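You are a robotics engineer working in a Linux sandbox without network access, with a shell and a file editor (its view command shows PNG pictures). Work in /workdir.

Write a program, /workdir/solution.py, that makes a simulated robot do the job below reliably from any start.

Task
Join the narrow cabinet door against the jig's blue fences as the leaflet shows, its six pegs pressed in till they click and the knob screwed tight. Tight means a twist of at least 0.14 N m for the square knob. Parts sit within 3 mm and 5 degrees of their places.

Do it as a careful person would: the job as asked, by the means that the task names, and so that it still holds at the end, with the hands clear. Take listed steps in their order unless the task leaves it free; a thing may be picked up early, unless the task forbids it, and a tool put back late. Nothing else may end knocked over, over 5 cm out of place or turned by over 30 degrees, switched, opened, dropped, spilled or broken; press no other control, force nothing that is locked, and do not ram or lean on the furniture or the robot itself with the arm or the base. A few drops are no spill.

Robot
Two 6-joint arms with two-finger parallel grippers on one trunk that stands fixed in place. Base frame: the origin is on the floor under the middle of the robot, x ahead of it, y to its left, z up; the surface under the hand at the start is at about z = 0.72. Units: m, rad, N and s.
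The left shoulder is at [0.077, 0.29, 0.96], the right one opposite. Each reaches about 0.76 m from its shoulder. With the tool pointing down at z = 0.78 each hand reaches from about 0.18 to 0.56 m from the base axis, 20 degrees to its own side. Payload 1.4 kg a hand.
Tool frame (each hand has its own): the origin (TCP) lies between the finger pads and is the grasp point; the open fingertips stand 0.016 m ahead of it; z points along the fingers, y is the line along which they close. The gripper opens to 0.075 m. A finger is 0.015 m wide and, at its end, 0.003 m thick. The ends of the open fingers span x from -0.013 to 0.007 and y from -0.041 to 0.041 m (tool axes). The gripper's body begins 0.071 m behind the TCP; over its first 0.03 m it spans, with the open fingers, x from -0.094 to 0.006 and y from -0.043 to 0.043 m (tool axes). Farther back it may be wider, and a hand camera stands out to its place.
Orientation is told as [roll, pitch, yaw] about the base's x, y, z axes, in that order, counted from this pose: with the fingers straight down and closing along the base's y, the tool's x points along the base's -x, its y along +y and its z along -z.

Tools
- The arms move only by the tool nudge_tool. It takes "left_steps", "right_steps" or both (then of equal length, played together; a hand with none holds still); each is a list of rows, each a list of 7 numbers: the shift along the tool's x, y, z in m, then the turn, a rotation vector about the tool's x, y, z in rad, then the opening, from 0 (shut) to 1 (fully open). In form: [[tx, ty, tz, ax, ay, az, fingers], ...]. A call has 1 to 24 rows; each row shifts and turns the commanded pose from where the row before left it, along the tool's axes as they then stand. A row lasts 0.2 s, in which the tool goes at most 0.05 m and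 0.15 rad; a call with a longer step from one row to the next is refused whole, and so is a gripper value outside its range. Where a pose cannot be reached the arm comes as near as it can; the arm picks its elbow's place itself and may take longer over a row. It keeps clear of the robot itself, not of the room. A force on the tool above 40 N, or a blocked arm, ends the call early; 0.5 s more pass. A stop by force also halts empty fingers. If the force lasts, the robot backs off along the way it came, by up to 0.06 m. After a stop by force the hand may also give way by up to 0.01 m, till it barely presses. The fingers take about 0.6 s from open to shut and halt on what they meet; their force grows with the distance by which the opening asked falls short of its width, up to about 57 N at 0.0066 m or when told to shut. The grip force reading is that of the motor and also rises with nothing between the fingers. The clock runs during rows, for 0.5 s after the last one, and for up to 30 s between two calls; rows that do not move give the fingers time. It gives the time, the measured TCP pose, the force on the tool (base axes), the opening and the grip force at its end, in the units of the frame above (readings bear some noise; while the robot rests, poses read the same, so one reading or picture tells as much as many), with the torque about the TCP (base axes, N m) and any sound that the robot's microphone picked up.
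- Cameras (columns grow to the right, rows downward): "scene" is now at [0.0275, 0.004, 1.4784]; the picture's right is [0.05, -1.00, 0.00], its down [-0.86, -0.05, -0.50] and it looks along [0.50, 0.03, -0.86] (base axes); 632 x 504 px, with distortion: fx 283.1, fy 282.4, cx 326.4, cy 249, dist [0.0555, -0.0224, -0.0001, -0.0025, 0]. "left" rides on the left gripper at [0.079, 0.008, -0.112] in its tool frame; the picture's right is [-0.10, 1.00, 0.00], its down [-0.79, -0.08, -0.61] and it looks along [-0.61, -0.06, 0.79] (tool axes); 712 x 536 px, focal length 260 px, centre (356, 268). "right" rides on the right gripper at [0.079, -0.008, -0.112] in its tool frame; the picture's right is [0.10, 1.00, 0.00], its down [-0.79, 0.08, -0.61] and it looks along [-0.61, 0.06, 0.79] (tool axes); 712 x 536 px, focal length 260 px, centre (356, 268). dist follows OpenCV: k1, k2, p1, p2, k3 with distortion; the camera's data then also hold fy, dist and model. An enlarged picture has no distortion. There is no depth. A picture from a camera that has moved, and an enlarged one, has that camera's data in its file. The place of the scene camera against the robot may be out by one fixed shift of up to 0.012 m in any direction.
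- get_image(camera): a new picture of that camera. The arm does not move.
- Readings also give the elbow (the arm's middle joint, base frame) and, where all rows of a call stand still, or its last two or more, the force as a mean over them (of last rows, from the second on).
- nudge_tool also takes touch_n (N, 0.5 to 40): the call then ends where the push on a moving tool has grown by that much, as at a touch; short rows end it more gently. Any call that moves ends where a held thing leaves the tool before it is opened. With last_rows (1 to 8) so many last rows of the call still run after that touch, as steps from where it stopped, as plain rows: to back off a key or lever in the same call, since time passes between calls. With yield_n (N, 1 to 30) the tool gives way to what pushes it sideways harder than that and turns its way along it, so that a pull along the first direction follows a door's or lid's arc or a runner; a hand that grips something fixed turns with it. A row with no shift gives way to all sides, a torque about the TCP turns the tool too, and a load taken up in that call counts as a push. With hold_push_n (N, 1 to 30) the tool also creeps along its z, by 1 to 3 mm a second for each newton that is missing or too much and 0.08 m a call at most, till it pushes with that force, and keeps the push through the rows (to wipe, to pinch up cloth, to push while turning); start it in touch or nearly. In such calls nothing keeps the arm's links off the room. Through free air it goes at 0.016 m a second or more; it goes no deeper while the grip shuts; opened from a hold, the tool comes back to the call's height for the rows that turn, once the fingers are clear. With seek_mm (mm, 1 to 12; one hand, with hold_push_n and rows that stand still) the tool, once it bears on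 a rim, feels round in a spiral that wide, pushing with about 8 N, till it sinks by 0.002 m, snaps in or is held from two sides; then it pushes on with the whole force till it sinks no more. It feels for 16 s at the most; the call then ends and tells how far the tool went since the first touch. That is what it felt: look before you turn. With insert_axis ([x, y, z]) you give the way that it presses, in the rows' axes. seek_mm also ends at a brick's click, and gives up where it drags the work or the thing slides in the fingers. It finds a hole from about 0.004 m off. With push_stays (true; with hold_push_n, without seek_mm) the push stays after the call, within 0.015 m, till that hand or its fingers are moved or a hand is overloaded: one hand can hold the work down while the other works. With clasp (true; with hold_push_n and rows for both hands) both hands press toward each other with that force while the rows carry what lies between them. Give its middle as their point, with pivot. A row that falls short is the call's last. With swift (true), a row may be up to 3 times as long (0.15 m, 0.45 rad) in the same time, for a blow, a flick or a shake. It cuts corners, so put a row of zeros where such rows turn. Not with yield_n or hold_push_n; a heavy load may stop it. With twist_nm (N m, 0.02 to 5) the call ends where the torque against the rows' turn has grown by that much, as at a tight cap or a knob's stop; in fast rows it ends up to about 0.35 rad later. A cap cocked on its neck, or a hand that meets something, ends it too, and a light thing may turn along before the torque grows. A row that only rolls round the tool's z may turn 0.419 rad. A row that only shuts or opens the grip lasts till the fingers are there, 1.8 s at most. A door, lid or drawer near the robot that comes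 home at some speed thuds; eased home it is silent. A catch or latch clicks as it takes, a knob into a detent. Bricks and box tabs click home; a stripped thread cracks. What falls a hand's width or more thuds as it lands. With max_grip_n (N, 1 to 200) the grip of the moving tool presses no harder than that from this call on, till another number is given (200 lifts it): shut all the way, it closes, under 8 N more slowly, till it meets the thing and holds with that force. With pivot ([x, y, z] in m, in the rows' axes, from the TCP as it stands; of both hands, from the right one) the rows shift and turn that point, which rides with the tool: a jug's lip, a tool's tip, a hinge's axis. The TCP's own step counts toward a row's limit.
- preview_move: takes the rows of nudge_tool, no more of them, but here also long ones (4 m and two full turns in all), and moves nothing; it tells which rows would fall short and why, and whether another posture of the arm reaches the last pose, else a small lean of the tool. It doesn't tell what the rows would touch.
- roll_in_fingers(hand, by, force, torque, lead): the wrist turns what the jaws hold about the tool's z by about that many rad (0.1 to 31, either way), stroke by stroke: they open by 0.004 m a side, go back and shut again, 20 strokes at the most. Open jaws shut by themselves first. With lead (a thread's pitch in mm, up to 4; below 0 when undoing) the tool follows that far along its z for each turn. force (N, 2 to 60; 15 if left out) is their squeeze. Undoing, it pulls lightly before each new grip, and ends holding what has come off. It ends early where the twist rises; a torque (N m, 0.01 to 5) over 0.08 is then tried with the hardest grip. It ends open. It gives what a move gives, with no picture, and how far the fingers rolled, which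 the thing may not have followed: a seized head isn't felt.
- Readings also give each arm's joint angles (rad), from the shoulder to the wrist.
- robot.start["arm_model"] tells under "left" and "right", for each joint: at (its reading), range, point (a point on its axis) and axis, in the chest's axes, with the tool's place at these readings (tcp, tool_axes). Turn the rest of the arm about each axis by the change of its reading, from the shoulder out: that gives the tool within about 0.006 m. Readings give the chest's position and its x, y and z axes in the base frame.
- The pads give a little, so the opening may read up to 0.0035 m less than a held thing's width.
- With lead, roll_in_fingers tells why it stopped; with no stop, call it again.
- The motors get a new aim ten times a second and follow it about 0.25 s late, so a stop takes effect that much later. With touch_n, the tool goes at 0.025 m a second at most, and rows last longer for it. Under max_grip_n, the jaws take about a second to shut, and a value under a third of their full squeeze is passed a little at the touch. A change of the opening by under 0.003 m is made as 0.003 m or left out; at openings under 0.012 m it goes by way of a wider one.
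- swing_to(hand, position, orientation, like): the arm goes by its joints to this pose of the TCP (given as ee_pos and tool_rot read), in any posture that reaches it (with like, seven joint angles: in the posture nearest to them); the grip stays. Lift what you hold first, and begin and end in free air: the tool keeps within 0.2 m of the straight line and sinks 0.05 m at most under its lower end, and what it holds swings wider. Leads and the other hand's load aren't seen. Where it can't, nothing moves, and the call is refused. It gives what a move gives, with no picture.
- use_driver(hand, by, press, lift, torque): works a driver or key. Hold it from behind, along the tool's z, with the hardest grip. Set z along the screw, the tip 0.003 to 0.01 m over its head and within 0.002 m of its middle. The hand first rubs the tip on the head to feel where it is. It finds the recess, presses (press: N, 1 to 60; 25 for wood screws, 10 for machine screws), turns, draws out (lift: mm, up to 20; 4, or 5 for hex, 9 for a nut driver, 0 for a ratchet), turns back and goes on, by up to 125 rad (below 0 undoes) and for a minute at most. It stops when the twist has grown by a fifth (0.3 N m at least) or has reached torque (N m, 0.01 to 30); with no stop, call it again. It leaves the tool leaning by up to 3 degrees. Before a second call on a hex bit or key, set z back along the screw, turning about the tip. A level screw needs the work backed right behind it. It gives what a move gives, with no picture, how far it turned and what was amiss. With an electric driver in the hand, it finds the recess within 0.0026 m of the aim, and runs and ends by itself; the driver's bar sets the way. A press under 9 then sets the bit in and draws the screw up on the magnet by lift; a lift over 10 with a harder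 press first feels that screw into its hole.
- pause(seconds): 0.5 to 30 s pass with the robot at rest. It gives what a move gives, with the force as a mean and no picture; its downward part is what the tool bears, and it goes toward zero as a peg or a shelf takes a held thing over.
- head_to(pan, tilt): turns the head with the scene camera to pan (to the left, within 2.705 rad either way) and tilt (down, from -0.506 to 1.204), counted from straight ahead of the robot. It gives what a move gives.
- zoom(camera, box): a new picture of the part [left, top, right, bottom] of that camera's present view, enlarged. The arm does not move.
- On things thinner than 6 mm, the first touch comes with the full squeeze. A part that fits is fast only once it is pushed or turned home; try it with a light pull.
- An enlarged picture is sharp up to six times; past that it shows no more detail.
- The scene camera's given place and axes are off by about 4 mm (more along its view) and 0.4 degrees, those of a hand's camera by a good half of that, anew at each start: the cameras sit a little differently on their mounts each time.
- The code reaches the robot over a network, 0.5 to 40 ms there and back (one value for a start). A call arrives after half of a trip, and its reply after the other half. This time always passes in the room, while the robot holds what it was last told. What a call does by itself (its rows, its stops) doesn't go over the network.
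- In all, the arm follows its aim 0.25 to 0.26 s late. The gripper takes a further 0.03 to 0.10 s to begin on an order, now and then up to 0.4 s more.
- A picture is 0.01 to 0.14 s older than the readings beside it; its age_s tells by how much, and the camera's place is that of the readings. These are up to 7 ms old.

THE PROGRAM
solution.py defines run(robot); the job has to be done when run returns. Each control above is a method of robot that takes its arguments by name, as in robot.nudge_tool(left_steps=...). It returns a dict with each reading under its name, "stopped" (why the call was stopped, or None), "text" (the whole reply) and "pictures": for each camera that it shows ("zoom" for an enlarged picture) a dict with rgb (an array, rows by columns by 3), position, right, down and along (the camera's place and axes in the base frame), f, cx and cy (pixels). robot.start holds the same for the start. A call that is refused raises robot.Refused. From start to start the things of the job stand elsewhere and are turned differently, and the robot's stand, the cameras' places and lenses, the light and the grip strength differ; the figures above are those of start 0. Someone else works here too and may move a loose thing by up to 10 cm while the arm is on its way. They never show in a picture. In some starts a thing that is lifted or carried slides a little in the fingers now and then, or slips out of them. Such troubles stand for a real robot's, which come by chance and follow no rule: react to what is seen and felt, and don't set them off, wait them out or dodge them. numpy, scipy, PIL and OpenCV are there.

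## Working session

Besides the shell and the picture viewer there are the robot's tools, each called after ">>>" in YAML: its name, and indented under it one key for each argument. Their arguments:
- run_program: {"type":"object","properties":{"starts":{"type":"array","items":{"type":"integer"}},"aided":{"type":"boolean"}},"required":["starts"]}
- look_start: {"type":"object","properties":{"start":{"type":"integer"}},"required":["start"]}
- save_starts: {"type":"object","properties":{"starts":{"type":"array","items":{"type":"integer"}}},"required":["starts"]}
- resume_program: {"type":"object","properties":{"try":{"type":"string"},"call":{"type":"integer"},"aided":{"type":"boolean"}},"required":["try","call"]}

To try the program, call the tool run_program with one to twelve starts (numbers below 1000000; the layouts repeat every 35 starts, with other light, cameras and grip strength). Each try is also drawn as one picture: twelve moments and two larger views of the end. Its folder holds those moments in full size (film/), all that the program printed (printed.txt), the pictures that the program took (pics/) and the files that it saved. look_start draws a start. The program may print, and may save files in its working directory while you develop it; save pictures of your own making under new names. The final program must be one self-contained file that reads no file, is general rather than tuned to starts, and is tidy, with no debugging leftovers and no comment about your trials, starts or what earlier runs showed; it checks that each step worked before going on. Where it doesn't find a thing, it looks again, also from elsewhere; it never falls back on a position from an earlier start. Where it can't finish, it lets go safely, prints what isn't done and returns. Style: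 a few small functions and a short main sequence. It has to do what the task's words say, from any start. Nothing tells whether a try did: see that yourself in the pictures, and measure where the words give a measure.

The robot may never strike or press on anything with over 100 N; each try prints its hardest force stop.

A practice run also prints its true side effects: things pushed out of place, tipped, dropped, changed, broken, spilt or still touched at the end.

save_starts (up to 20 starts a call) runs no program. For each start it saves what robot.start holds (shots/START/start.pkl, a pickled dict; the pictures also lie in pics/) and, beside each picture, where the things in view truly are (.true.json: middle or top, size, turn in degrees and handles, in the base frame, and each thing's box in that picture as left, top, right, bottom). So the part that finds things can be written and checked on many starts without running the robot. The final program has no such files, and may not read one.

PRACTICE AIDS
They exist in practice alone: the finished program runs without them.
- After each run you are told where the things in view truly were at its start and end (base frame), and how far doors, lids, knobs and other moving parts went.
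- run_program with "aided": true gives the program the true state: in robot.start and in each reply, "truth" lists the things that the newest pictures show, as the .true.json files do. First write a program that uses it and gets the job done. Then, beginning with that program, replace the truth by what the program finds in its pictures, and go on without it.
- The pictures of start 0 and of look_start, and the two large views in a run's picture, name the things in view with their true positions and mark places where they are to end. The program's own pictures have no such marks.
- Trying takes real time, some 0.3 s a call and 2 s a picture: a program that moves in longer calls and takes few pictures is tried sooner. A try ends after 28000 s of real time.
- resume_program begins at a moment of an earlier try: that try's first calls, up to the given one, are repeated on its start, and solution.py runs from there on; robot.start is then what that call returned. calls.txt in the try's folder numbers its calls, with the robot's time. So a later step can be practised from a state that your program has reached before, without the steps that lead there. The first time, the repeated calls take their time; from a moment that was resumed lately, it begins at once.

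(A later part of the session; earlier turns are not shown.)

```bash
cd /workdir; cat src/60_carry.py src/70_frame.py
```

```text
# ---------------------------------------------------------------- picking up and putting down

HOVER = 0.035
SQUEEZE = 35
LYING = pose((0, 0, 0.007), turn((0, -np.pi / 2, 0)))
TILTS = np.r_[-40, -37, -33, -28, -20:41:10, 45, 50, 54] * DEG
Grip = namedtuple("Grip", "hold width opening cost")


@functools.cache
def pinch(tilt, depth):
    """A point of the pad near its tip and this high above its lowest corner, from the tool's origin."""
    axes = tool_axes(0, tilt)
    corners = np.array([(x, 0, z) for x, z in TIP_SIDES]) @ axes.T / 1000
    level = corners[:, 2].min() + depth
    back, front = sorted((a + (b - a) * (level - a[2]) / (b[2] - a[2]) for a, b in zip(corners, np.roll(corners, 1, 0))
                          if (a[2] < level) != (b[2] < level)), key=lambda end: end @ axes[:, 2])
    return front + (back - front) * min(0.5, 0.007 / norm(back - front))


def hand_at(point, yaw, tilt, depth):
    return pose(point - turn((0, 0, yaw)) @ pinch(tilt, depth), tool_axes(yaw, tilt))


def grip_spots(thing):
    """Where the fingers may meet the thing: point, the way they point, its width, the pads' depth, and a cost."""
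    half, quarter = np.pi, np.pi / 2
    if thing.kind == "peg" and abs(thing.pose[2, 2]) > 0.7:
        return [(thing.place + 0.0005 * UP, k * 15 * DEG, 0.014, 0.004, 0) for k in range(24)]
    if thing.kind == "peg":
        along = np.arctan2(-thing.pose[1, 2], -thing.pose[0, 2])
        return [(apply(thing.pose, (0, 0, 0.001)), along + k * 15 * DEG, 0.014, 0.0056, 0) for k in (0, 12)] + [
            (apply(thing.pose, (0, 0, -0.006)), along + k * quarter, 0.022, 0.0056, 12) for k in (1, 3)] + [
            (thing.place, along + k * 15 * DEG, 0.018, 0.0056, 15 + abs(wrap(k, 12))) for k in range(24) if 0 < abs(wrap(k, 12)) < 5]
    spots = {"stile": [((0, y, 0.01), quarter, 0.042, 0.007, abs(y) * 40) for y in (0, -0.025, 0.025)],
             "panel": [((0, y, 0.01), quarter, 0.058, 0.0075, abs(y) * 30) for y in (0, -0.02, 0.02)],
             "knob": [((0, 0, 0.021), yaw, 0.03, 0.007, 0) for yaw in (0, quarter)]}.get(
        thing.kind, [((0, 0, 0.01), 0, 0.04, 0.007, 0)])
    return [(apply(thing.pose, point), heading(thing.pose) + yaw + flip + skew * DEG, width + abs(skew) / 2000, depth,
             cost + (skew != 0) * 15 + abs(skew) / 5)
            for point, yaw, width, depth, cost in spots for flip in (0, half)
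            for skew in ((0,) if thing.kind in ("stile", "panel") else (0, -15, 15, -30, 30))]


def grips_of(thing):
    back, play = inverse(thing.pose), 0.007 if thing.kind == "peg" else 0.011
    return [Grip(back @ hand_at(point, yaw, tilt, depth), width, width + play, cost + (tilt - 0.3) ** 2 / 2)
            for point, yaw, width, depth, cost in grip_spots(thing) for tilt in TILTS]


def strain(bench, arm, tools, opening, ignore):
    """A cost for having the hand at each of these poses: endless out of reach or in collision."""
    costs = np.full(len(tools), np.inf)
    wrists = apply(tools, [(-0.044, 0, -0.19)])[:, 0]
    some = np.flatnonzero((norm(wrists - arm.pivots[0]) < 0.64) & (tools[:, 2, 2] < -0.4))
    if len(some):
        q, miss = arm.solve(tools[some])
        some, q = some[miss < 3e-4], q[miss < 3e-4]
    if len(some):
        above, miss = arm.solve(shifted(tools[some], (HOVER + 0.01) * UP), q, 6)
        some, q, above = some[miss < 3e-4], q[miss < 3e-4], above[miss < 3e-4]
    if len(some):
        slack = np.minimum(q - arm.limits[0], arm.limits[1] - q)
        gaps = np.minimum(bench.gaps(tools[some], opening, ignore), np.minimum(plate_gaps(arm, q), plate_gaps(arm, above)) / 6)
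        costs[some] = np.where(gaps > 0, 4 * np.exp(-slack / 0.12).sum(1) + 12 * np.exp(-gaps.clip(0) / 0.001), np.inf)
    return costs


def strains(bench, arm, thing, grips, places):
    """The strain of each grip (rows) with the thing at each place (columns)."""
    costs = np.full((len(grips), len(places)), np.inf)
    for opening in {grip.opening for grip in grips}:
        rows = [k for k, grip in enumerate(grips) if grip.opening == opening]
        tools = places[None] @ np.array([grips[k].hold for k in rows])[:, None]
        costs[rows] = strain(bench, arm, tools.reshape(-1, 4, 4), opening, [thing]).reshape(len(rows), -1)
    return costs


def as_peg_hold(hold):
    """The hold on a peg, turned about the peg so that it lies with the fingers level and from above."""
    hold = flat(0, 0, 0, np.pi / 2 - np.arctan2(hold[1, 1], hold[0, 1])) @ hold
    return hold if hold[0, 2] < 0 else flat(0, 0, 0, np.pi) @ hold


class Route:
    """Ways to bring a thing of some kind to one of the goals, if need be by putting it down and taking it anew."""

    def __init__(self, bench, kind, goals, goal_costs=0.0):
        self.bench, self.kind, self.goals, self.goal_costs = bench, kind, np.array(goals), goal_costs

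    def to_goals(self, arm, thing, grips):
        costs = np.full((len(grips), len(self.goals)), np.inf)
        exact = [k for k, grip in enumerate(grips) if grip.cost < 10]
        costs[exact] = strains(self.bench, arm, thing, [grips[k] for k in exact], self.goals)
        others = [other for other in self.bench.loose if other is not thing and other.kind != "holder"]
        return costs + np.where(clearance(self.goals, thing.shape.skin, 0.0, others) > 0, self.goal_costs, np.inf)

    def stops(self, thing):
        """Free places on the table and on the jig's board, and for each what it costs to go on from there."""
        bench, rest = self.bench, LYING if self.kind == "peg" else np.eye(4)
        spots = [(x, y, TABLE) for x in np.arange(max(bench.front + 0.02, 0.25), bench.jig.place[0] - 0.03, 0.04)
                 for y in np.arange(-0.2, min(0.21, bench.left - 0.08), 0.05)]
        places = np.array([flat(*spot, yaw) @ rest for spot in spots for yaw in np.arange(12) * 30 * DEG])
        places = places[clearance(places, thing.shape.skin, 0.0, bench.things_but(thing) + bench.furniture) > 0.018]
        if self.kind not in ("peg", "stile"):
            more = np.array([bench.jig.pose @ flat(-0.115, y, BOARD - TABLE, yaw)
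                             for y in np.arange(-0.32, -0.07, 0.04) for yaw in np.arange(12) * 30 * DEG])
            places = np.vstack([places, more[clearance(more, thing.shape.skin, 0.0, bench.things_but(thing, bench.jig)) > 0.012]])
        if not len(places):
            raise Trouble("there is no room to put anything down")
        grips, onward = grips_of(Thing(self.kind, flat(0, 0, TABLE) @ rest)), np.full(len(places), np.inf)
        for arm in bench.arms:
            costs = self.to_goals(arm, thing, grips).min(1) + [grip.cost for grip in grips]
            best = [k for k in np.argsort(costs)[:8] if costs[k] < np.inf]
            if best:
                there = strains(bench, arm, thing, [grips[k] for k in best], places) + costs[best, None]
                onward = np.minimum(onward, there.min(0))
        return places, np.minimum(onward, 100 + 50 * norm(places[:, :2, 3] - (0.33, 0)))

    def first_grip(self):
        """The arm, thing and grip that begin the easiest way."""
        options = []
        for thing, arm in itertools.product(self.bench.loose, self.bench.arms):
            if thing.kind == self.kind:
                grips = grips_of(thing)
                costs = strains(self.bench, arm, thing, grips, thing.pose[None])[:, 0] + [grip.cost for grip in grips]
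                best = [k for k in np.argsort(costs)[:40] if costs[k] < np.inf]
                grips = [self.as_held(grips[k]) for k in best], [grips[k] for k in best]
                if best:
                    options.append((arm, thing, *grips, costs[best], self.to_goals(arm, thing, grips[0]).min(1)))
        if not options:
            return None
        if min((costs + onward).min() for *_, costs, onward in options) > 18:
            places, onward = self.stops(options[0][1])
            places, onward = places[np.argsort(onward)[:120]], np.sort(onward)[:120]
            for arm, thing, held, _, _, direct in options:
                by_stop = (strains(self.bench, arm, thing, held[:12], places) + onward).min(1) + 10
                direct[:12] = np.minimum(direct[:12], by_stop)
        arm, thing, _, grips, costs, onward = min(options, key=lambda o: (o[4] + o[5].clip(max=999)).min())
        debug("plan", self.kind, arm.side, (costs + onward.clip(max=999)).min(), costs[(costs + onward.clip(max=999)).argmin()])
        return arm, thing, grips[(costs + onward.clip(max=999)).argmin()]

    def as_held(self, grip):
        standing = self.kind == "peg" and grip.cost < 10
        return grip._replace(hold=as_peg_hold(grip.hold)) if standing else grip

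    def fetch(self):
        """Gives the arm that then holds such a thing, and the goal that it reaches best."""
        for _ in range(6):
            first = self.first_grip()
            if first is None:
                draw_out(self.bench, self.bench.any(self.kind))
            if first is None or not pick(self.bench, *first):
                continue
            arm, thing, grip = first
            held = [grip._replace(hold=arm.hold)]
            costs = self.to_goals(arm, thing, held)[0]
            if costs.min() < 18:
                return arm, self.goals[costs.argmin()]
            places, onward = self.stops(thing)
            onward = onward + strains(self.bench, arm, thing, held, places)[0]
            if costs.min() < onward.min() + 10:
                return arm, self.goals[costs.argmin()]
            put_down(self.bench, arm, places[onward.argmin()] if onward.min() < np.inf else arm.origin)
        raise Trouble(f"the {self.kind} could not be brought into reach")


def fingertip_on(bench, point, ignore, way=np.zeros(3)):
    """The arm and its easiest pose with the lowest edge of the shut fingers at the point, and free to go this way."""
    fingers, tools, costs = hand_points(0.0)[0][:2 * len(FINGER_POINTS)], [], []
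    for yaw, tilt in itertools.product(np.arange(-90, 91, 15) * DEG, np.arange(-37.5, 46, 7.5) * DEG):
        spots = fingers @ tool_axes(yaw, tilt).T
        tools.append(pose(point - spots[spots[:, 2] < spots[:, 2].min() + 0.0003].mean(0), tool_axes(yaw, tilt)))
        costs.append(2 * abs(tilt))
    costs = np.array([sum(strain(bench, arm, shifted(np.array(tools), by), 0.0, ignore) for by in (0 * way, way)) / 2
                      + costs + 2 * (arm is not bench.active) for arm in bench.arms])
    if costs.min() == np.inf:
        raise Trouble("no fingertip gets there")
    side, best = np.unravel_index(costs.argmin(), costs.shape)
    return bench.arms[side], tools[best]


def draw_out(bench, thing):
    """Presses a fingertip on a thing that no grip reaches, and slides it to where one does."""
    ways = np.vstack([ring(radius, 0, corners=8)[1:] for radius in (0.03, 0.055, 0.08)])
    others, grips = bench.things_but(thing) + bench.furniture, [grip for grip in grips_of(thing) if grip.cost < 10]
    free = np.all([clearance(shifted(thing.pose, share * ways), thing.shape.skin, 0.0, others) > 0.01 * share
                   for share in (0.3, 0.6, 1)], 0)
    costs = np.min([strains(bench, arm, thing, grips, shifted(thing.pose, ways)).min(0) for arm in bench.arms], 0)
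    costs = np.where(free, costs + 20 * norm(ways), np.inf)
    if costs.min() == np.inf or thing.kind == "peg":
        raise Trouble(f"the {thing.kind} can't be taken")
    way, top = ways[costs.argmin()], np.array([0.004, 0.007, 0.025 if thing.kind == "knob" else 0.019])
    arm, touch = fingertip_on(bench, apply(thing.pose, top), [thing], way)
    arm.opening, planned = 0.0, thing.place
    bench.travel(arm, shifted(touch, HOVER * UP))
    find_again(bench, arm, thing)
    lower(arm, shifted(touch, thing.place - planned))
    arm.shift(-0.005 * UP, touch_n=6)
    start = arm.pose
    arm.move(shifted(start, way), pace=0.15, hold_push_n=6)
    debug("drawn", arm.side, way, twist_to(start, arm.pose) * 1000, arm.force)
    thing.pose = shifted(thing.pose, -arm.miss(start) * (1, 1, 0))
    arm.swing(arm.read)
    arm.move(shifted(arm.pose, HOVER * UP))


def lower(arm, target, point=(0, 0, 0)):
    """Straight down towards the target, up to a halt just above it."""
    above = shifted(target, 0.005 * UP)
    if not arm.move(above, pace=0.3, touch_n=16):
        raise Trouble("the hand met something on its way down")
    arm.settle(above, point, 0.0008, 2)


def pick(bench, arm, thing, grip):
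    """Takes the thing and lifts it; tells False if a close look shows that it lies otherwise than planned."""
    planned = thing.pose @ grip.hold
    arm.opening = min(0.075, grip.opening + 0.016 * (thing.kind == "peg"))
    bench.travel(arm, shifted(planned, (HOVER + 0.01) * UP))
    if thing.kind == "peg":
        find_peg_again(bench, arm, thing)
    else:
        find_again(bench, arm, thing)
    target = thing.pose @ grip.hold
    change = twist_to(planned, target)
    if norm(change[:3]) > 0.008 or norm(change[3:]) > 0.25:
        return False
    gaps = [bench.gaps(target[None], grip.opening + extra, [thing])[0] for extra in (0, 0.005, 0.01)]
    arm.opening = min(0.075, grip.opening + 0.005 * (np.array(gaps[1:]) > min(gaps[0], 0.002) - 1e-4).sum())
    arm.move(shifted(target, 0.025 * UP))
    lower(arm, shifted(target, 0.007 * UP) if thing.kind == "peg" else target)
    if thing.kind == "peg":
        bench.look(arm, thing, sliding(0.001, 0.05 * (abs(thing.pose[2, 2]) < 0.7)), apply(thing.pose, thing.shape.points))
        target = thing.pose @ grip.hold
    arm.shift(arm.miss(target), touch_n=12)
    arm.settle(target, tolerance=0.0007, tries=2)
    debug("grasp", arm, thing, target)
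    arm.grip(0.0, max_grip_n=SQUEEZE)
    arm.held, arm.hold, arm.origin = thing, inverse(thing.pose) @ arm.pose, thing.pose
    if thing.kind == "peg" and grip.cost < 10:
        arm.hold = as_peg_hold(arm.hold)
    arm.hold = arm.hold @ pose((0, inverse(arm.hold)[1, 3] - inverse(grip.hold)[1, 3], 0))
    arm.move(shifted(arm.pose, HOVER * UP))
    check_hold(arm)
    return True


def find_again(bench, arm, thing, doubt=0.003):
    if bench.look(arm, thing, sliding(doubt, 0.8 * doubt / thing.shape.radius)) < 0.45:
        raise Trouble(f"the {thing.kind} is not where it was")


def find_peg_again(bench, arm, peg):
    bench.look(arm)
    view = Overview(bench.picture, arm.pose @ arm.mount, gripper_things(arm.pose, arm.width))
    seen = view.peg_near(peg.place, [thing for thing in bench.things if thing is not peg])
    debug("peg", view, peg, seen)
    if seen.match < 0.6:
        raise Trouble("the peg is not where it was")
    if abs(seen.pose[2, 2]) > 0.7 and seen.pose[2, 2] * peg.pose[2, 2] > 0.7:
        seen.pose = pose(seen.place, peg.pose[:3, :3])
    peg.pose = seen.pose


def check_hold(arm):
    """Sees how the thing sits in the fingers."""
    thing = arm.held
    if arm.width < 0.003:
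        arm.held = None
        raise Trouble(f"the {thing.kind} is not in the fingers")
    thing.pose = inverse(arm.hold)
    picture = arm.picture(apply(arm.pose @ thing.pose, thing.shape.points), 0.006)
    fingers = gripper_things(np.eye(4), arm.width)
    loose = 0.001 / thing.shape.radius
    for scale in (1, 4):
        root = spread(0.001, 0.0005, 0.001, 0.3 * loose, max(0.025, loose), max(0.015, 0.3 * loose)) * scale
        fit = Fit([picture], np.eye(4), arm.mount, FIXED, [(thing, root)], fingers).search().refine()
        debug("hold", fit, arm, thing)
        if fit.matches[0] > 0.55:
            arm.hold = inverse(fit.poses()[1])
            return


def put_down(bench, arm, goal):
    thing = arm.held
    bench.travel(arm, shifted(goal @ arm.hold, (HOVER - 0.01) * UP))
    check_hold(arm)
    bench.look(arm)
    target, middle = goal @ arm.hold, inverse(arm.hold)[:3, 3]
    lower(arm, target, middle)
    arm.shift(arm.miss(target, middle) - 0.0005 * UP, touch_n=10)
    debug("put", arm, thing, goal)
    thing.pose = shifted(goal, -arm.miss(target, middle) * (1, 1, 0))
    let_go(arm)


def let_go(arm):
    arm.grip(arm.width + 0.008)
    arm.held = None
    arm.move(shifted(arm.pose, HOVER * UP))

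# ---------------------------------------------------------------- joining the frame

Slot = namedtuple("Slot", "kind x y yaw short aside")
SLOTS = [Slot("stile", -0.021, -0.165, 0, np.arange(0.016, 0.12, 0.02), 0.004),
         Slot("rail", -0.065, -0.02, 0, (0.028, 0.04, 0.055), 0.011),
         Slot("panel", -0.065, -0.0925, 0, (0.019, 0.03, 0.045), 0.004),
         Slot("rail", -0.065, -0.165, 0, (0.028, 0.04, 0.055), 0.011),
         Slot("panel", -0.065, -0.2375, 0, (0.019, 0.03, 0.045), 0.004),
         Slot("knob rail", -0.065, -0.31, 0, (0.028, 0.04, 0.055), 0.011),
         Slot("stile", -0.109, -0.165, np.pi, (0.028, 0.04), 0.004)]
Face = namedtuple("Face", "reach floor top opening")
FRONTS = {"stile": Face(0.021, 0.005, 0.019, 0.07), "panel": Face(0.029, 0.003, 0.0113, 0.05),
          "rail": Face(0.0452, 0.003, 0.0114, 0.011)}
SIDES = {"stile": Face(0.165, 0.009, 0.019, 0.013), "panel": Face(0.052, 0.004, 0.0127, 0.013),
         "rail": Face(0.02, 0.009, 0.019, 0.013)}


def home_of(bench, slot):
    return bench.jig.pose @ flat(slot.x, slot.y, BOARD - TABLE, slot.yaw)


def offset(bench, part, slot):
    """How far the part lies beyond and to the left of its place, and by how much it is turned."""
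    x, y, _ = apply(inverse(bench.jig.pose), part.place)
    return x - slot.x, y - slot.y, wrap(heading(part.pose) - heading(bench.jig.pose), np.pi)


def touching(face, way, tilt):
    """The hand's pose, from the middle of a part's foot, with the fingers on the face that is pushed this way."""
    axes = tool_axes(0, tilt)
    fingers = hand_points(face.opening)[0][:2 * len(FINGER_POINTS)] @ axes.T
    floor = fingers[:, 2].min() - face.floor
    low = fingers[fingers[:, 2] < floor + face.top]
    contact = low[low @ way > (low @ way).max() - 0.0008].mean(0)
    return pose(-face.reach * way - (contact[0], contact[1], floor), axes)


def come_beside(bench, part, faces, way, travel):
    """Lowers the fingers next to the part. Gives the arm, and its pose when it touches."""
    face, along = faces[part.kind.split()[-1]], bench.jig.pose[:3, :3] @ way
    holds = np.array([touching(face, way, tilt * DEG) for tilt in (22, 28, 10, 34, 0, 40, -12, 48)])
    askew = wrap(heading(part.pose) - heading(bench.jig.pose), np.pi)
    tools = shifted(pose(part.place, bench.jig.pose[:3, :3]) @ holds, np.cross(askew * UP, -face.reach * along))
    costs = np.array([strain(bench, arm, shifted(tools, -0.005 * along), face.opening, [])
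                      + strain(bench, arm, shifted(tools, (travel + 0.004) * along), face.opening, bench.things)
                      + 0.7 * np.arange(len(holds)) for arm in bench.arms])
    if costs.min() == np.inf:
        raise Trouble(f"the {part.kind} can't be pushed")
    side, best = np.unravel_index(costs.argmin(), costs.shape)
    arm, touch, planned = bench.arms[side], tools[best], part.pose
    arm.opening = face.opening
    bench.travel(arm, shifted(touch, 0.025 * UP - 0.005 * along))
    find_again(bench, arm, part, 0.0005)
    part.pose = planned
    lower(arm, shifted(touch, -0.005 * along))
    arm.shift(arm.miss(touch) - 0.005 * along, touch_n=10)
    arm.settle(shifted(touch, -0.005 * along), tolerance=0.001, tries=2)
    debug("beside", arm.side, round(np.arcsin(-touch[2, 0]) / DEG), arm.miss(touch) * -1000)
    return arm, touch


def push_forward(bench, part, way):
    """Pushes the part this far towards the back fence, and a little more."""
    forward = bench.jig.pose[:3, 0]
    arm, touch = come_beside(bench, part, FRONTS, np.array([1.0, 0, 0]), way)
    for share in np.linspace(0, 1, int(way / 0.03) + 2)[1:]:
        arm.move(shifted(touch, (share * way - 0.004) * forward), pace=0.12, touch_n=18)
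    arm.shift(arm.miss(shifted(touch, (way + 0.0035) * forward)), touch_n=16)
    debug("pushed", arm, twist_to(shifted(touch, way * forward), arm.pose))
    part.pose = shifted(part.pose, forward * np.clip(-arm.miss(touch) @ forward, 0, way))
    back = shifted(arm.pose, -0.006 * forward)
    arm.move(back, shifted(back, HOVER * UP - 0.01 * forward))


def nudge_aside(bench, part, way):
    """The opening fingers shift the part this far to the left."""
    arm, _ = come_beside(bench, part, SIDES, np.array([0, np.sign(way), 0]), 0.0)
    planned = part.pose
    find_again(bench, arm, part, 0.0005)
    gap = clearance(arm.pose[None], *hand_points(arm.width), [part])[0]
    debug("nudge", part.kind, arm.side, way * 1000, gap * 1000)
    narrow = arm.opening
    arm.grip(arm.width + 2 * (gap + abs(way)))
    arm.grip(narrow)
    part.pose = shifted(planned, way * bench.jig.pose[:3, 1])
    arm.move(shifted(arm.pose, 0.025 * UP))


def slide_home(bench, part, slot):
    """First sideways into line, then forward into the groove, till the head camera shows it in its place."""
    tenons = slot.kind.endswith("rail") or slot.yaw
    for count in range(10):
        bench.inspect(part, sliding(0.004, 0.003 / part.shape.radius))
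        beyond, left, askew = offset(bench, part, slot)
        debug("offset", part.kind, beyond * 1000, left * 1000, askew / DEG)
        allowed = 0.0008 + 0.00015 * count
        if beyond < -0.01 and not (-0.0022 if tenons else -0.008) < left < 0.002:
            nudge_aside(bench, part, -left + 0.0005)
        elif -beyond + abs(askew) * SIDES[part.kind.split()[-1]].reach > allowed + 0.0004:
            push_forward(bench, part, -beyond)
        elif left < -allowed and not tenons:
            nudge_aside(bench, part, -left + 0.0015)
        else:
            return
    raise Trouble(f"the {part.kind} does not go home")


def lined_up(bench, slot):
    """The part that already lies on the board in front of this slot, if any."""
    for part in bench.loose:
        beyond, left, askew = offset(bench, part, slot)
        facing = slot.kind != "stile" or np.cos(heading(part.pose) - heading(home_of(bench, slot))) > 0
        if part.kind == slot.kind and facing and part.place[2] > TABLE + 0.006 and abs(askew) < 0.1:
            if -slot.short[-1] - 0.01 < beyond < 0.003 and -0.015 < left < 0.004:
                return part
    return None


def join(bench, slot):
    home, part = home_of(bench, slot), lined_up(bench, slot)
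    if part is None:
        flips = (0,) if slot.kind == "stile" else (0, np.pi)
        goals = [shifted(home, bench.jig.pose[:3, :3] @ (-short, -slot.aside, 0)) @ flat(0, 0, 0, flip)
                 for short in slot.short for flip in flips]
        arm, goal = Route(bench, slot.kind, goals, 20 * np.repeat(slot.short, len(flips))).fetch()
        part = arm.held
        put_down(bench, arm, goal)
    slide_home(bench, part, slot)
    bench.loose.remove(part)
    bench.joined.append(part)
```

```bash
cd /workdir; cat exp/util.py exp/e2.py exp/e8.py exp/e9.py; cat lg.sh; cat runs/027_start20/log.txt | cut -c1-220 | tail -90
```

```text
import pickle,time,traceback,sys
np.set_printoptions(precision=2,suppress=True,linewidth=200)
def overlay(fit,k=0):
    pic=fit.pictures[k]; im=pic.rgb.copy(); u=fit.project(pic,fit.visible())[0]
    for w in u: cv2.circle(im,(int(w[0]*16),int(w[1]*16)),10,(255,0,0),-1,cv2.LINE_AA,4)
    return im
COUNT=[0]; LOG=[]; CALLS=[0]
def save(name,im):
    COUNT[0]+=1; cv2.imwrite(f'o{COUNT[0]:03d}_{name}.jpg',im[...,::-1]); return COUNT[0]
def mm(t): return np.r_[t[:3]*1000,t[3:]/DEG].round(1)
def log(*a):
    s=f'[{CALLS[0]}] '+' '.join(f'{x:.3f}' if isinstance(x,float) else str(x) for x in a)
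    with open('log.txt','a') as f: f.write(s+'\n')
def debug(what,*a):
    if what=='look':
        fit,arm,focus=a; n=save('look',np.hstack([overlay(fit,k) for k in range(len(fit.pictures))])); P=fit.poses()
        log(f'o{n} look',arm.side,f'{fit.overall:.2f}','arm',mm(twist_to(fit.starts[0],P[0])),*([focus.kind,f'{fit.matches[0]:.2f}',mm(twist_to(fit.starts[1],P[1]))[[0,1,5]]] if focus else []))
    elif what=='inspect':
        fit,part=a; n=save('inspect',overlay(fit)); log(f'o{n} inspect',part.kind,f'{fit.matches[0]:.2f} {fit.overall:.2f}',mm(twist_to(fit.starts[0],fit.poses()[0]))[:3])
    elif what=='press':
        arm,miss=a; log('  press',(miss*1000).round(1),'flex',((arm.bearing((0,0,0))-arm.pose[:3,3])*1000).round(1),arm.force,arm.reply.get('heard',''))
    elif what=='hold':
        fit,arm,thing=a; n=save('hold',overlay(fit)); log(f'o{n} hold',thing.kind,f'{fit.matches[0]:.2f} w{arm.width*1000:.1f}',mm(twist_to(fit.starts[1],fit.poses()[1])))
    elif what=='grasp':
        arm,thing,target=a; log('grasp',arm.side,thing.kind,thing.place.round(3),'tilt',round(np.arcsin(-target[2,0])/DEG),'miss',mm(twist_to(target,arm.pose)),arm.force)
    elif what=='put':
        arm,thing,goal=a; log('put',arm.side,thing.kind,goal[:3,3].round(3),'miss',mm(twist_to(goal,arm.pose@inverse(arm.hold))),arm.force)
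    elif what=='peg':
        view,peg,seen=a; f=Fit([view.picture],view.camera,np.eye(4),FIXED,[(seen,FIXED)]); n=save('peg',overlay(f)); log(f'o{n} peg {seen.match:.2f}',mm(twist_to(peg.pose,seen.pose)))
    elif what=='shift':
        arm,by,before,step=a; log('  shift',(by*1000).round(1),'err',((arm.pose-before)[:3,3]*1000-by*1000).round(1),'dq',(step[:3]*1000).round(0),'q3 %.2f'%arm.q[2],arm.force)
    elif what=='trouble': log('TROUBLE',' < '.join(f.name for f in traceback.extract_tb(sys.exc_info()[2])[::-1]),repr(sys.exc_info()[1]))
    elif what=='pushed': log('pushed',mm(a[1]),a[0].force)
    else: log(what,*a)
REC=[]
_send=Arm.send
def _rec(self,commands,**o):
    q0,c0=self.q,self.command; r=_send(self,commands,**o)
    REC.append(dict(call=CALLS[0],side=self.side,q0=q0,c0=c0,commands=np.array(commands),q=self.q,c=self.command,lead=self.lead,read=self.read,pose=self.pose,o=o,reply={k:v for k,v in self.reply.items() if k!='pictures'},by=sys._getframe(2).f_code.co_name))
    return r
Arm.send=_rec
def dump(): pickle.dump(REC,open('rec.pkl','wb'))
class Counted:
    def __init__(s,r): s.r=r; s.start=r.start; s.Refused=r.Refused
    def __getattr__(s,n):
        f=getattr(s.r,n)
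        def g(**k):
            CALLS[0]+=1; r=f(**k)
            extra=[l for l in r['text'].split('\n') if l and not l.startswith(('left_','right_','left joints','right joints','time','chest','head','stops so'))] if n in('nudge_tool','roll_in_fingers','pause','swing_to') else []
            if extra: log('   >',' | '.join(extra)[:400])
            return r
        return g
def checkpoint(b,name):
    b.use(None)
    th=lambda t:(t.kind,t.pose)
    d=dict(start={k:v for k,v in b.robot.start.items() if k!='truth'},jig=b.jig.pose,leaflet=b.leaflet.pose,head=b.head,scene=b.robot.get_image(camera='scene')['pictures']['scene'],front=b.front,left=b.left,loose=list(map(th,b.loose)),joined=list(map(th,b.joined)),
      active=b.arms.index(b.active) if b.active else None,arms=[{k:getattr(a,k) for k in 'errors covariance q opening read command mount width force taut'.split()} for a in b.arms],calls=0)
    d['calls']=CALLS[0]; pickle.dump(d,open(f'cp_{name}.pkl','wb')); log('CHECKPOINT',name)
def restore(robot,path):
    d=pickle.load(open(path,'rb')); r=Counted(robot); r.start=d['start']; CALLS[0]=d['calls']
    b=Bench.__new__(Bench); b.robot=r; b.arms=[Arm(r,'left'),Arm(r,'right')]
    for a,s in zip(b.arms,d['arms']): a.__dict__.update(s)
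    b.jig,b.leaflet=Thing('jig',d['jig']),Thing('leaflet',d['leaflet']); b.scene=Picture(d['scene']); b.head,b.front,b.left=d['head'],d['front'],d['left']
    b.loose,b.joined=[Thing(*t) for t in d['loose']],[Thing(*t) for t in d['joined']]; b.active=None if d['active'] is None else b.arms[d['active']]
    b.furnish(); return b
def bare_arms(robot,n):
    now=robot.start; r=Counted(robot); r.start=pickle.load(open(f'/workdir/shots/{n}/start.pkl','rb')); arms=[Arm(r,'left'),Arm(r,'right')]
    for a in arms: a.note(now); a.command=a.read; a.opening=a.width
    return arms
def run(robot):
    t0=time.time()
    try:
        b=Bench(Counted(robot)); log('missing',b.missing(),'front',b.front,'left',b.left,'jig',b.jig.place)
        pickle.dump(dict(jig=b.jig.pose,leaflet=b.leaflet.pose,loose=[(t.kind,t.pose) for t in b.loose],left=b.left,missing=b.missing()),open('layout.pkl','wb'))
        for arm in b.arms: b.calibrate(arm)
        for slot in SLOTS:
            attempt(b,join,slot); log('JOINED',slot.kind,time.time()-t0)
        checkpoint(b,'frame')
        print('done')
    except Exception as e:
        log(traceback.format_exc()); print('FAILED',repr(e))
    dump()
def run(robot):
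    t0=time.time()
    try:
        b=restore(robot,'/workdir/runs/023_start20/cp_frame.pkl'); log('missing',b.missing())
        for hole in HOLES[:2]:
            set_peg(b,hole); log('PEG',hole,time.time()-t0)
        b.use(None)
    except Exception as e:
        log(traceback.format_exc()); print('FAILED',repr(e))
    dump()
def insert_peg(bench, arm, goal, stile, mouth):
    peg = arm.held
    bench.travel(arm, shifted(goal @ arm.hold, 0.025 * UP))
    bench.look(arm); check_hold(arm); arm.grip(0.0,max_grip_n=200)
    arm.move(shifted(goal @ arm.hold, 0.011 * UP), pace=0.3, touch_n=12)
    tip = line_up(bench, arm, goal, stile, mouth, PEG_TIP)
    hole=apply(stile.pose,mouth); c=arm.q+arm.lead; ims=[]
    for k in range(26):
        at=apply(arm.pose,tip)-hole
        S=arm.true(arm.q)[1][:3,:3]
        c=c+np.r_[np.linalg.solve(S,np.r_[-0.5*at[:2],-0.001]),0,0,0]
        T=arm.chain(c)[0]; arm.send([T]*3)
        at=apply(arm.pose,tip)-hole
        log(k,'at',(at*1000).round(1),'cmd-read',((T-arm.read)[:3,3]*1000).round(1),'lead',(arm.lead*1000).round(0),'F',np.array(arm.reply['right_mean force']),arm.reply['right_moment'])
        if k%3==2: ims.append(cv2.resize(arm.picture(hole+np.outer((0,.015),UP),0.008).rgb,None,fx=.5,fy=.5,interpolation=cv2.INTER_AREA))
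        if arm.force[2]>32 or 'heard' in arm.reply['text']: break
    ims.append(cv2.resize(arm.picture(hole+np.outer((0,.015),UP),0.008).rgb,None,fx=.5,fy=.5,interpolation=cv2.INTER_AREA))
    log(list(arm.reply)[20:])
    while len(ims)%3: ims.append(ims[0]*0)
    save('steps',np.vstack([np.hstack(ims[i:i+3]) for i in range(0,len(ims),3)]))
    raise Trouble('end')
def run(robot):
    try:
        b=restore(robot,'/workdir/runs/023_start20/cp_frame.pkl')
        set_peg(b,HOLES[0])
    except Exception as e:
        log(repr(e)); print('FAILED',repr(e))
    dump()
#!/bin/bash
# lg.sh RUN [from-call] [to-call] : compact log
awk -v a=${2:-0} -v b=${3:-99999} '{n=substr($1,2)+0} /^\[/{on=(n>=a&&n<=b)} on' runs/$1/log.txt | grep -v '^ *[~^]*$' | sed -E 's/ +/ /g; s/\[ /[/g; s/ \]/]/g' | cut -c1-${W:-150}
[572]   press [ -4.6  -1.9 -13.3] flex [1.6 0.9 1.1] [1.5 1.4 7.3] 
[573]   press [ -4.1  -1.1 -12.4] flex [1.  0.5 0.6] [-4.2 -1.7  4.7] 
[574]   press [ -4.8  -1.7 -12.4] flex [1.9 1.  1.3] [0.8 1.1 8.4] 
[575]   press [ -5.3  -1.7 -12.6] flex [2.5 1.3 1.7] [-0.1  0.9 10.6] 
[576]   press [ -5.2  -1.4 -12. ] flex [2.5 1.3 1.7] [-2.3 -0.2 10.6] 
[577]   press [ -5.4  -1.5 -12.3] flex [2.3 1.2 1.6] [-4.  -2.1  9.9] 
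[578]   press [ -6.3  -2.  -12.1] flex [3.5 1.9 2.3] [-0.4  0.3 14.3] 
[579]   press [ -6.8  -2.3 -11.6] flex [4.  2.1 2.7] [-1.  -0.6 16. ] 
[580]   press [ -6.5  -2.6 -11.9] flex [3.7 2.  2.5] [-4.4 -2.3 15.1] 
[581]   press [ -6.6  -2.8 -11.1] flex [4.3 2.3 2.9] [-3.1 -1.1 17.3] 
[582]   press [ -7.2  -2.9 -11.9] flex [4.1 2.2 2.8] [-4.5 -1.4 16.6] 
[583]   press [ -7.7  -3.  -11.9] flex [4.6 2.5 3.1] [-4.4 -1.7 18.6] 
[584]   press [ -7.7  -3.4 -10.5] flex [5.4 2.9 3.6] [-3.9  0.  21.3] 
[585]   press [ -8.6  -3.7 -11.7] flex [5.8 3.1 3.9] [-4.8 -1.3 22.9] 
[586]   press [ -8.   -3.2 -10. ] flex [5.9 3.2 3.9] [-5.3 -1.7 23.1] 
[587]   press [ -7.3  -2.9 -10. ] flex [6.  3.3 4. ] [-4.1 -1.3 24.1] 
[588]   press [ -8.2  -3.4 -10.5] flex [6.3 3.5 4.2] [-5.7 -3.  25.1] 
[589]   press [-7.5 -3.  -9.2] flex [6.4 3.5 4.3] [-6.4 -1.3 25.6] 
[590]   press [-7.  -2.9 -6.9] flex [7.  3.9 4.6] [-5.8 -1.5 27.5] 
[591]   press [-6.8 -2.7 -6.8] flex [6.7 3.7 4.4] [-6.2 -1.7 26.9] 
[592]   press [-6.4 -2.5 -4.5] flex [7.1 4.  4.7] [-5.6 -1.5 28.3] 
[593]   press [-5.7 -2.1 -3.6] flex [7.  4.  4.6] [-6.1 -1.5 28.2] 
[594]   press [-5.3 -2.  -2.6] flex [6.9 4.  4.6] [-5.6 -1.7 28.1] 
[595]   press [-5.8 -2.3 -2.4] flex [7.5 4.3 5. ] [-8.4 -2.6 30.4] 
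[596]   press [-5.4 -2.2 -1.1] flex [7.9 4.5 5.2] [-6.6 -1.7 31.7] 
[597]   press [-6.4 -2.4 -1.9] flex [8.2 4.7 5.4] [-7.8 -2.3 33.3] 
[598]   press [-6.  -2.4 -0.6] flex [8.6 5.1 5.7] [-7.8 -2.  34.9] 
[599]   press [-6.3 -2.6 -0.7] flex [8.8 5.2 5.9] [-8.1 -3.  35.8] 
[600] clicked False
[603] o15 look right 0.86 arm [ 0.5 -0.9 -0.2  0.   0.  -0.2] peg 0.80 [0.5 0.5 0. ]
[603] proud 4.838
[606] o16 look right 0.84 arm [ 0.3 -0.5  0.7  0.  -0.  -0. ] peg 0.74 [0.3 0.4 0. ]
[606] proud 4.878
[608]   shift [0.6 0.2 0.7] err [1.9 1.  2.2] dq [-0. -0. -2.] q3 0.85 [1.2 0.1 1.3]
[609]   shift [-2.1 -1.1 -2.2] err [0.9 0.2 0.6] dq [-0. -1.  9.] q3 0.85 [ 2.9  1.4 -1.1]
[610]   shift [-0.8 -0.2 -0.6] err [-1.2 -0.7 -1.4] dq [ 0. -1.  3.] q3 0.86 [ 4.   1.7 -0.9]
[611]   shift [1.3 0.7 1.5] err [0.8 0.4 1.2] dq [ 0.  0. -5.] q3 0.85 [-0.4 -0.6 -0.7]
[611]   press [ -1.   -0.5 -19.1] flex [0. 0. 0.] [-0.4 -0.6 -0.7] 
[612]   press [ -0.9  -0.4 -18.8] flex [0. 0. 0.] [-1.5 -0.5  0. ] 
[613]   press [  1.    0.5 -16.2] flex [0. 0. 0.] [0.7 0.7 0.3] 
[614]   press [ -0.6  -0.5 -18. ] flex [0. 0. 0.] [-3.2 -2.2  0.8] 
[615]   press [ -0.4  -0.4 -17.5] flex [0. 0. 0.] [-0.1 -0.6 -0.3] 
[616]   press [ -0.3  -0.4 -17.1] flex [0. 0. 0.] [-2.3 -0.7  0.5] 
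[617]   press [ -0.4  -0.3 -15.7] flex [0. 0. 0.] [-3.1 -0.7  0.1] 
[618]   press [ -0.6  -0.9 -15.6] flex [0. 0. 0.] [-0.1  0.  -0.4] 
[619]   press [ -0.6  -0.5 -14.8] flex [0. 0. 0.] [-2.6 -1.3  0. ] 
[620]   press [ -0.9  -0.7 -14.6] flex [0.5 0.3 0.3] [1.2 0.4 2.9] 
[621]   press [ -3.1  -2.3 -14.6] flex [0.5 0.3 0.3] [-2.6 -1.8  3. ] 
[622]   press [ -3.9  -2.3 -14.1] flex [1.4 0.8 1. ] [1.4 0.5 6.6] 
[623]   press [ -4.2  -2.1 -13.2] flex [2.1 1.1 1.4] [-0.6  0.3  9. ] 
[624]   press [ -3.4  -1.9 -12.8] flex [1.2 0.6 0.8] [-3.5 -2.6  5.6] 
[625]   press [ -4.7  -2.4 -13.1] flex [2.6 1.4 1.7] [ 0.2  0.5 11. ] 
[626]   press [ -4.3  -1.5 -11.9] flex [2.  1.1 1.4] [-3.9 -1.9  8.9] 
[627]   press [ -5.1  -2.5 -12. ] flex [3.  1.6 2. ] [-1.1  0.3 12.5] 
[628]   press [ -5.1  -2.  -11.7] flex [2.7 1.5 1.8] [-4.7 -1.  11.5] 
[629]   press [ -5.9  -2.5 -11.7] flex [3.8 2.  2.5] [-2.4 -0.7 15.4] 
[630]   press [ -6.2  -2.6 -12.5] flex [3.9 2.1 2.6] [-2.6 -0.6 15.9] 
[631]   press [ -6.5  -2.8 -12.5] flex [3.8 2.1 2.6] [-4.6 -1.8 15.9] 
[632]   press [ -6.6  -2.7 -12.3] flex [4.1 2.2 2.7] [-5.8 -1.2 16.9] 
[633]   press [ -6.6  -2.8 -10.9] flex [4.9 2.7 3.3] [-4.1 -0.7 20. ] 
[634]   press [ -6.2  -2.5 -10.3] flex [4.8 2.6 3.2] [-5.9 -2.6 19.4] 
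[635]   press [ -7.1  -2.8 -10.6] flex [5.8 3.1 3.8] [-3.7 -1.1 23.1] 
[636]   press [ -7.4  -2.9 -10.8] flex [5.8 3.2 3.9] [-6.3 -2.5 23.5] 
[637]   press [ -7.5  -3.2 -10. ] flex [6.4 3.5 4.3] [-6.9 -3.  25.6] 
[638]   press [-7.3 -3.1 -9.7] flex [6.2 3.4 4.1] [-6.5 -3.1 24.9] 
[639]   press [-6.2 -2.4 -8.1] flex [6.5 3.6 4.3] [-5.8 -2.  26.3] 
[640]   press [-6.5 -2.5 -7.5] flex [7.  3.9 4.7] [-6.6 -1.1 28.1] 
[641]   press [-6.5 -2.3 -7.6] flex [6.9 3.8 4.6] [-6.1 -2.1 28. ] 
[642]   press [-5.5 -2.2 -5. ] flex [6.9 3.8 4.5] [-5.2 -2.5 27.9] 
[643]   press [-5.1 -1.9 -3.6] flex [6.8 3.8 4.5] [-6.6 -1.7 27.9] 
[644]   press [-5.  -1.9 -3.1] flex [7.  4.  4.6] [-5.7 -1.2 28.8] 
[645]   press [-5.5 -2.  -2.2] flex [7.7 4.4 5.1] [-6.3 -0.8 31.3] 
[646]   press [-5.7 -2.1 -2.6] flex [7.5 4.3 4.9] [-7.5 -2.2 31. ] 
[647]   press [-6.  -2.2 -2.2] flex [8.3 4.7 5.4] [-6.5 -2.3 33.9] 
[648]   press [-5.9 -2.1 -2. ] flex [8.1 4.7 5.3] [-9.2 -3.5 33.5] 
[649]   press [-6.4 -2.6 -1.3] flex [9.4 5.4 6.2] [-7.3 -2.7 38.5] 
[650] clicked False
[653] o17 look right 0.85 arm [-0.2  0.4 -0.4  0.1 -0.  -0. ] peg 0.73 [0.1 0.3 0. ]
[653] proud 4.930
[653] Traceback (most recent call last):
  File "solution.py", line 1727, in run
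    set_peg(b,hole); log('PEG',hole,time.time()-t0)
    ~~~~~~~^^^^^^^^
  File "solution.py", line 1623, in set_peg
    press_peg(bench, peg, stile, mouth)
    ~~~~~~~~~^^^^^^^^^^^^^^^^^^^^^^^^^^
  File "solution.py", line 1601, in press_peg
    raise Trouble("the peg does not go home")
<run_path>.Trouble: the peg does not go home
```

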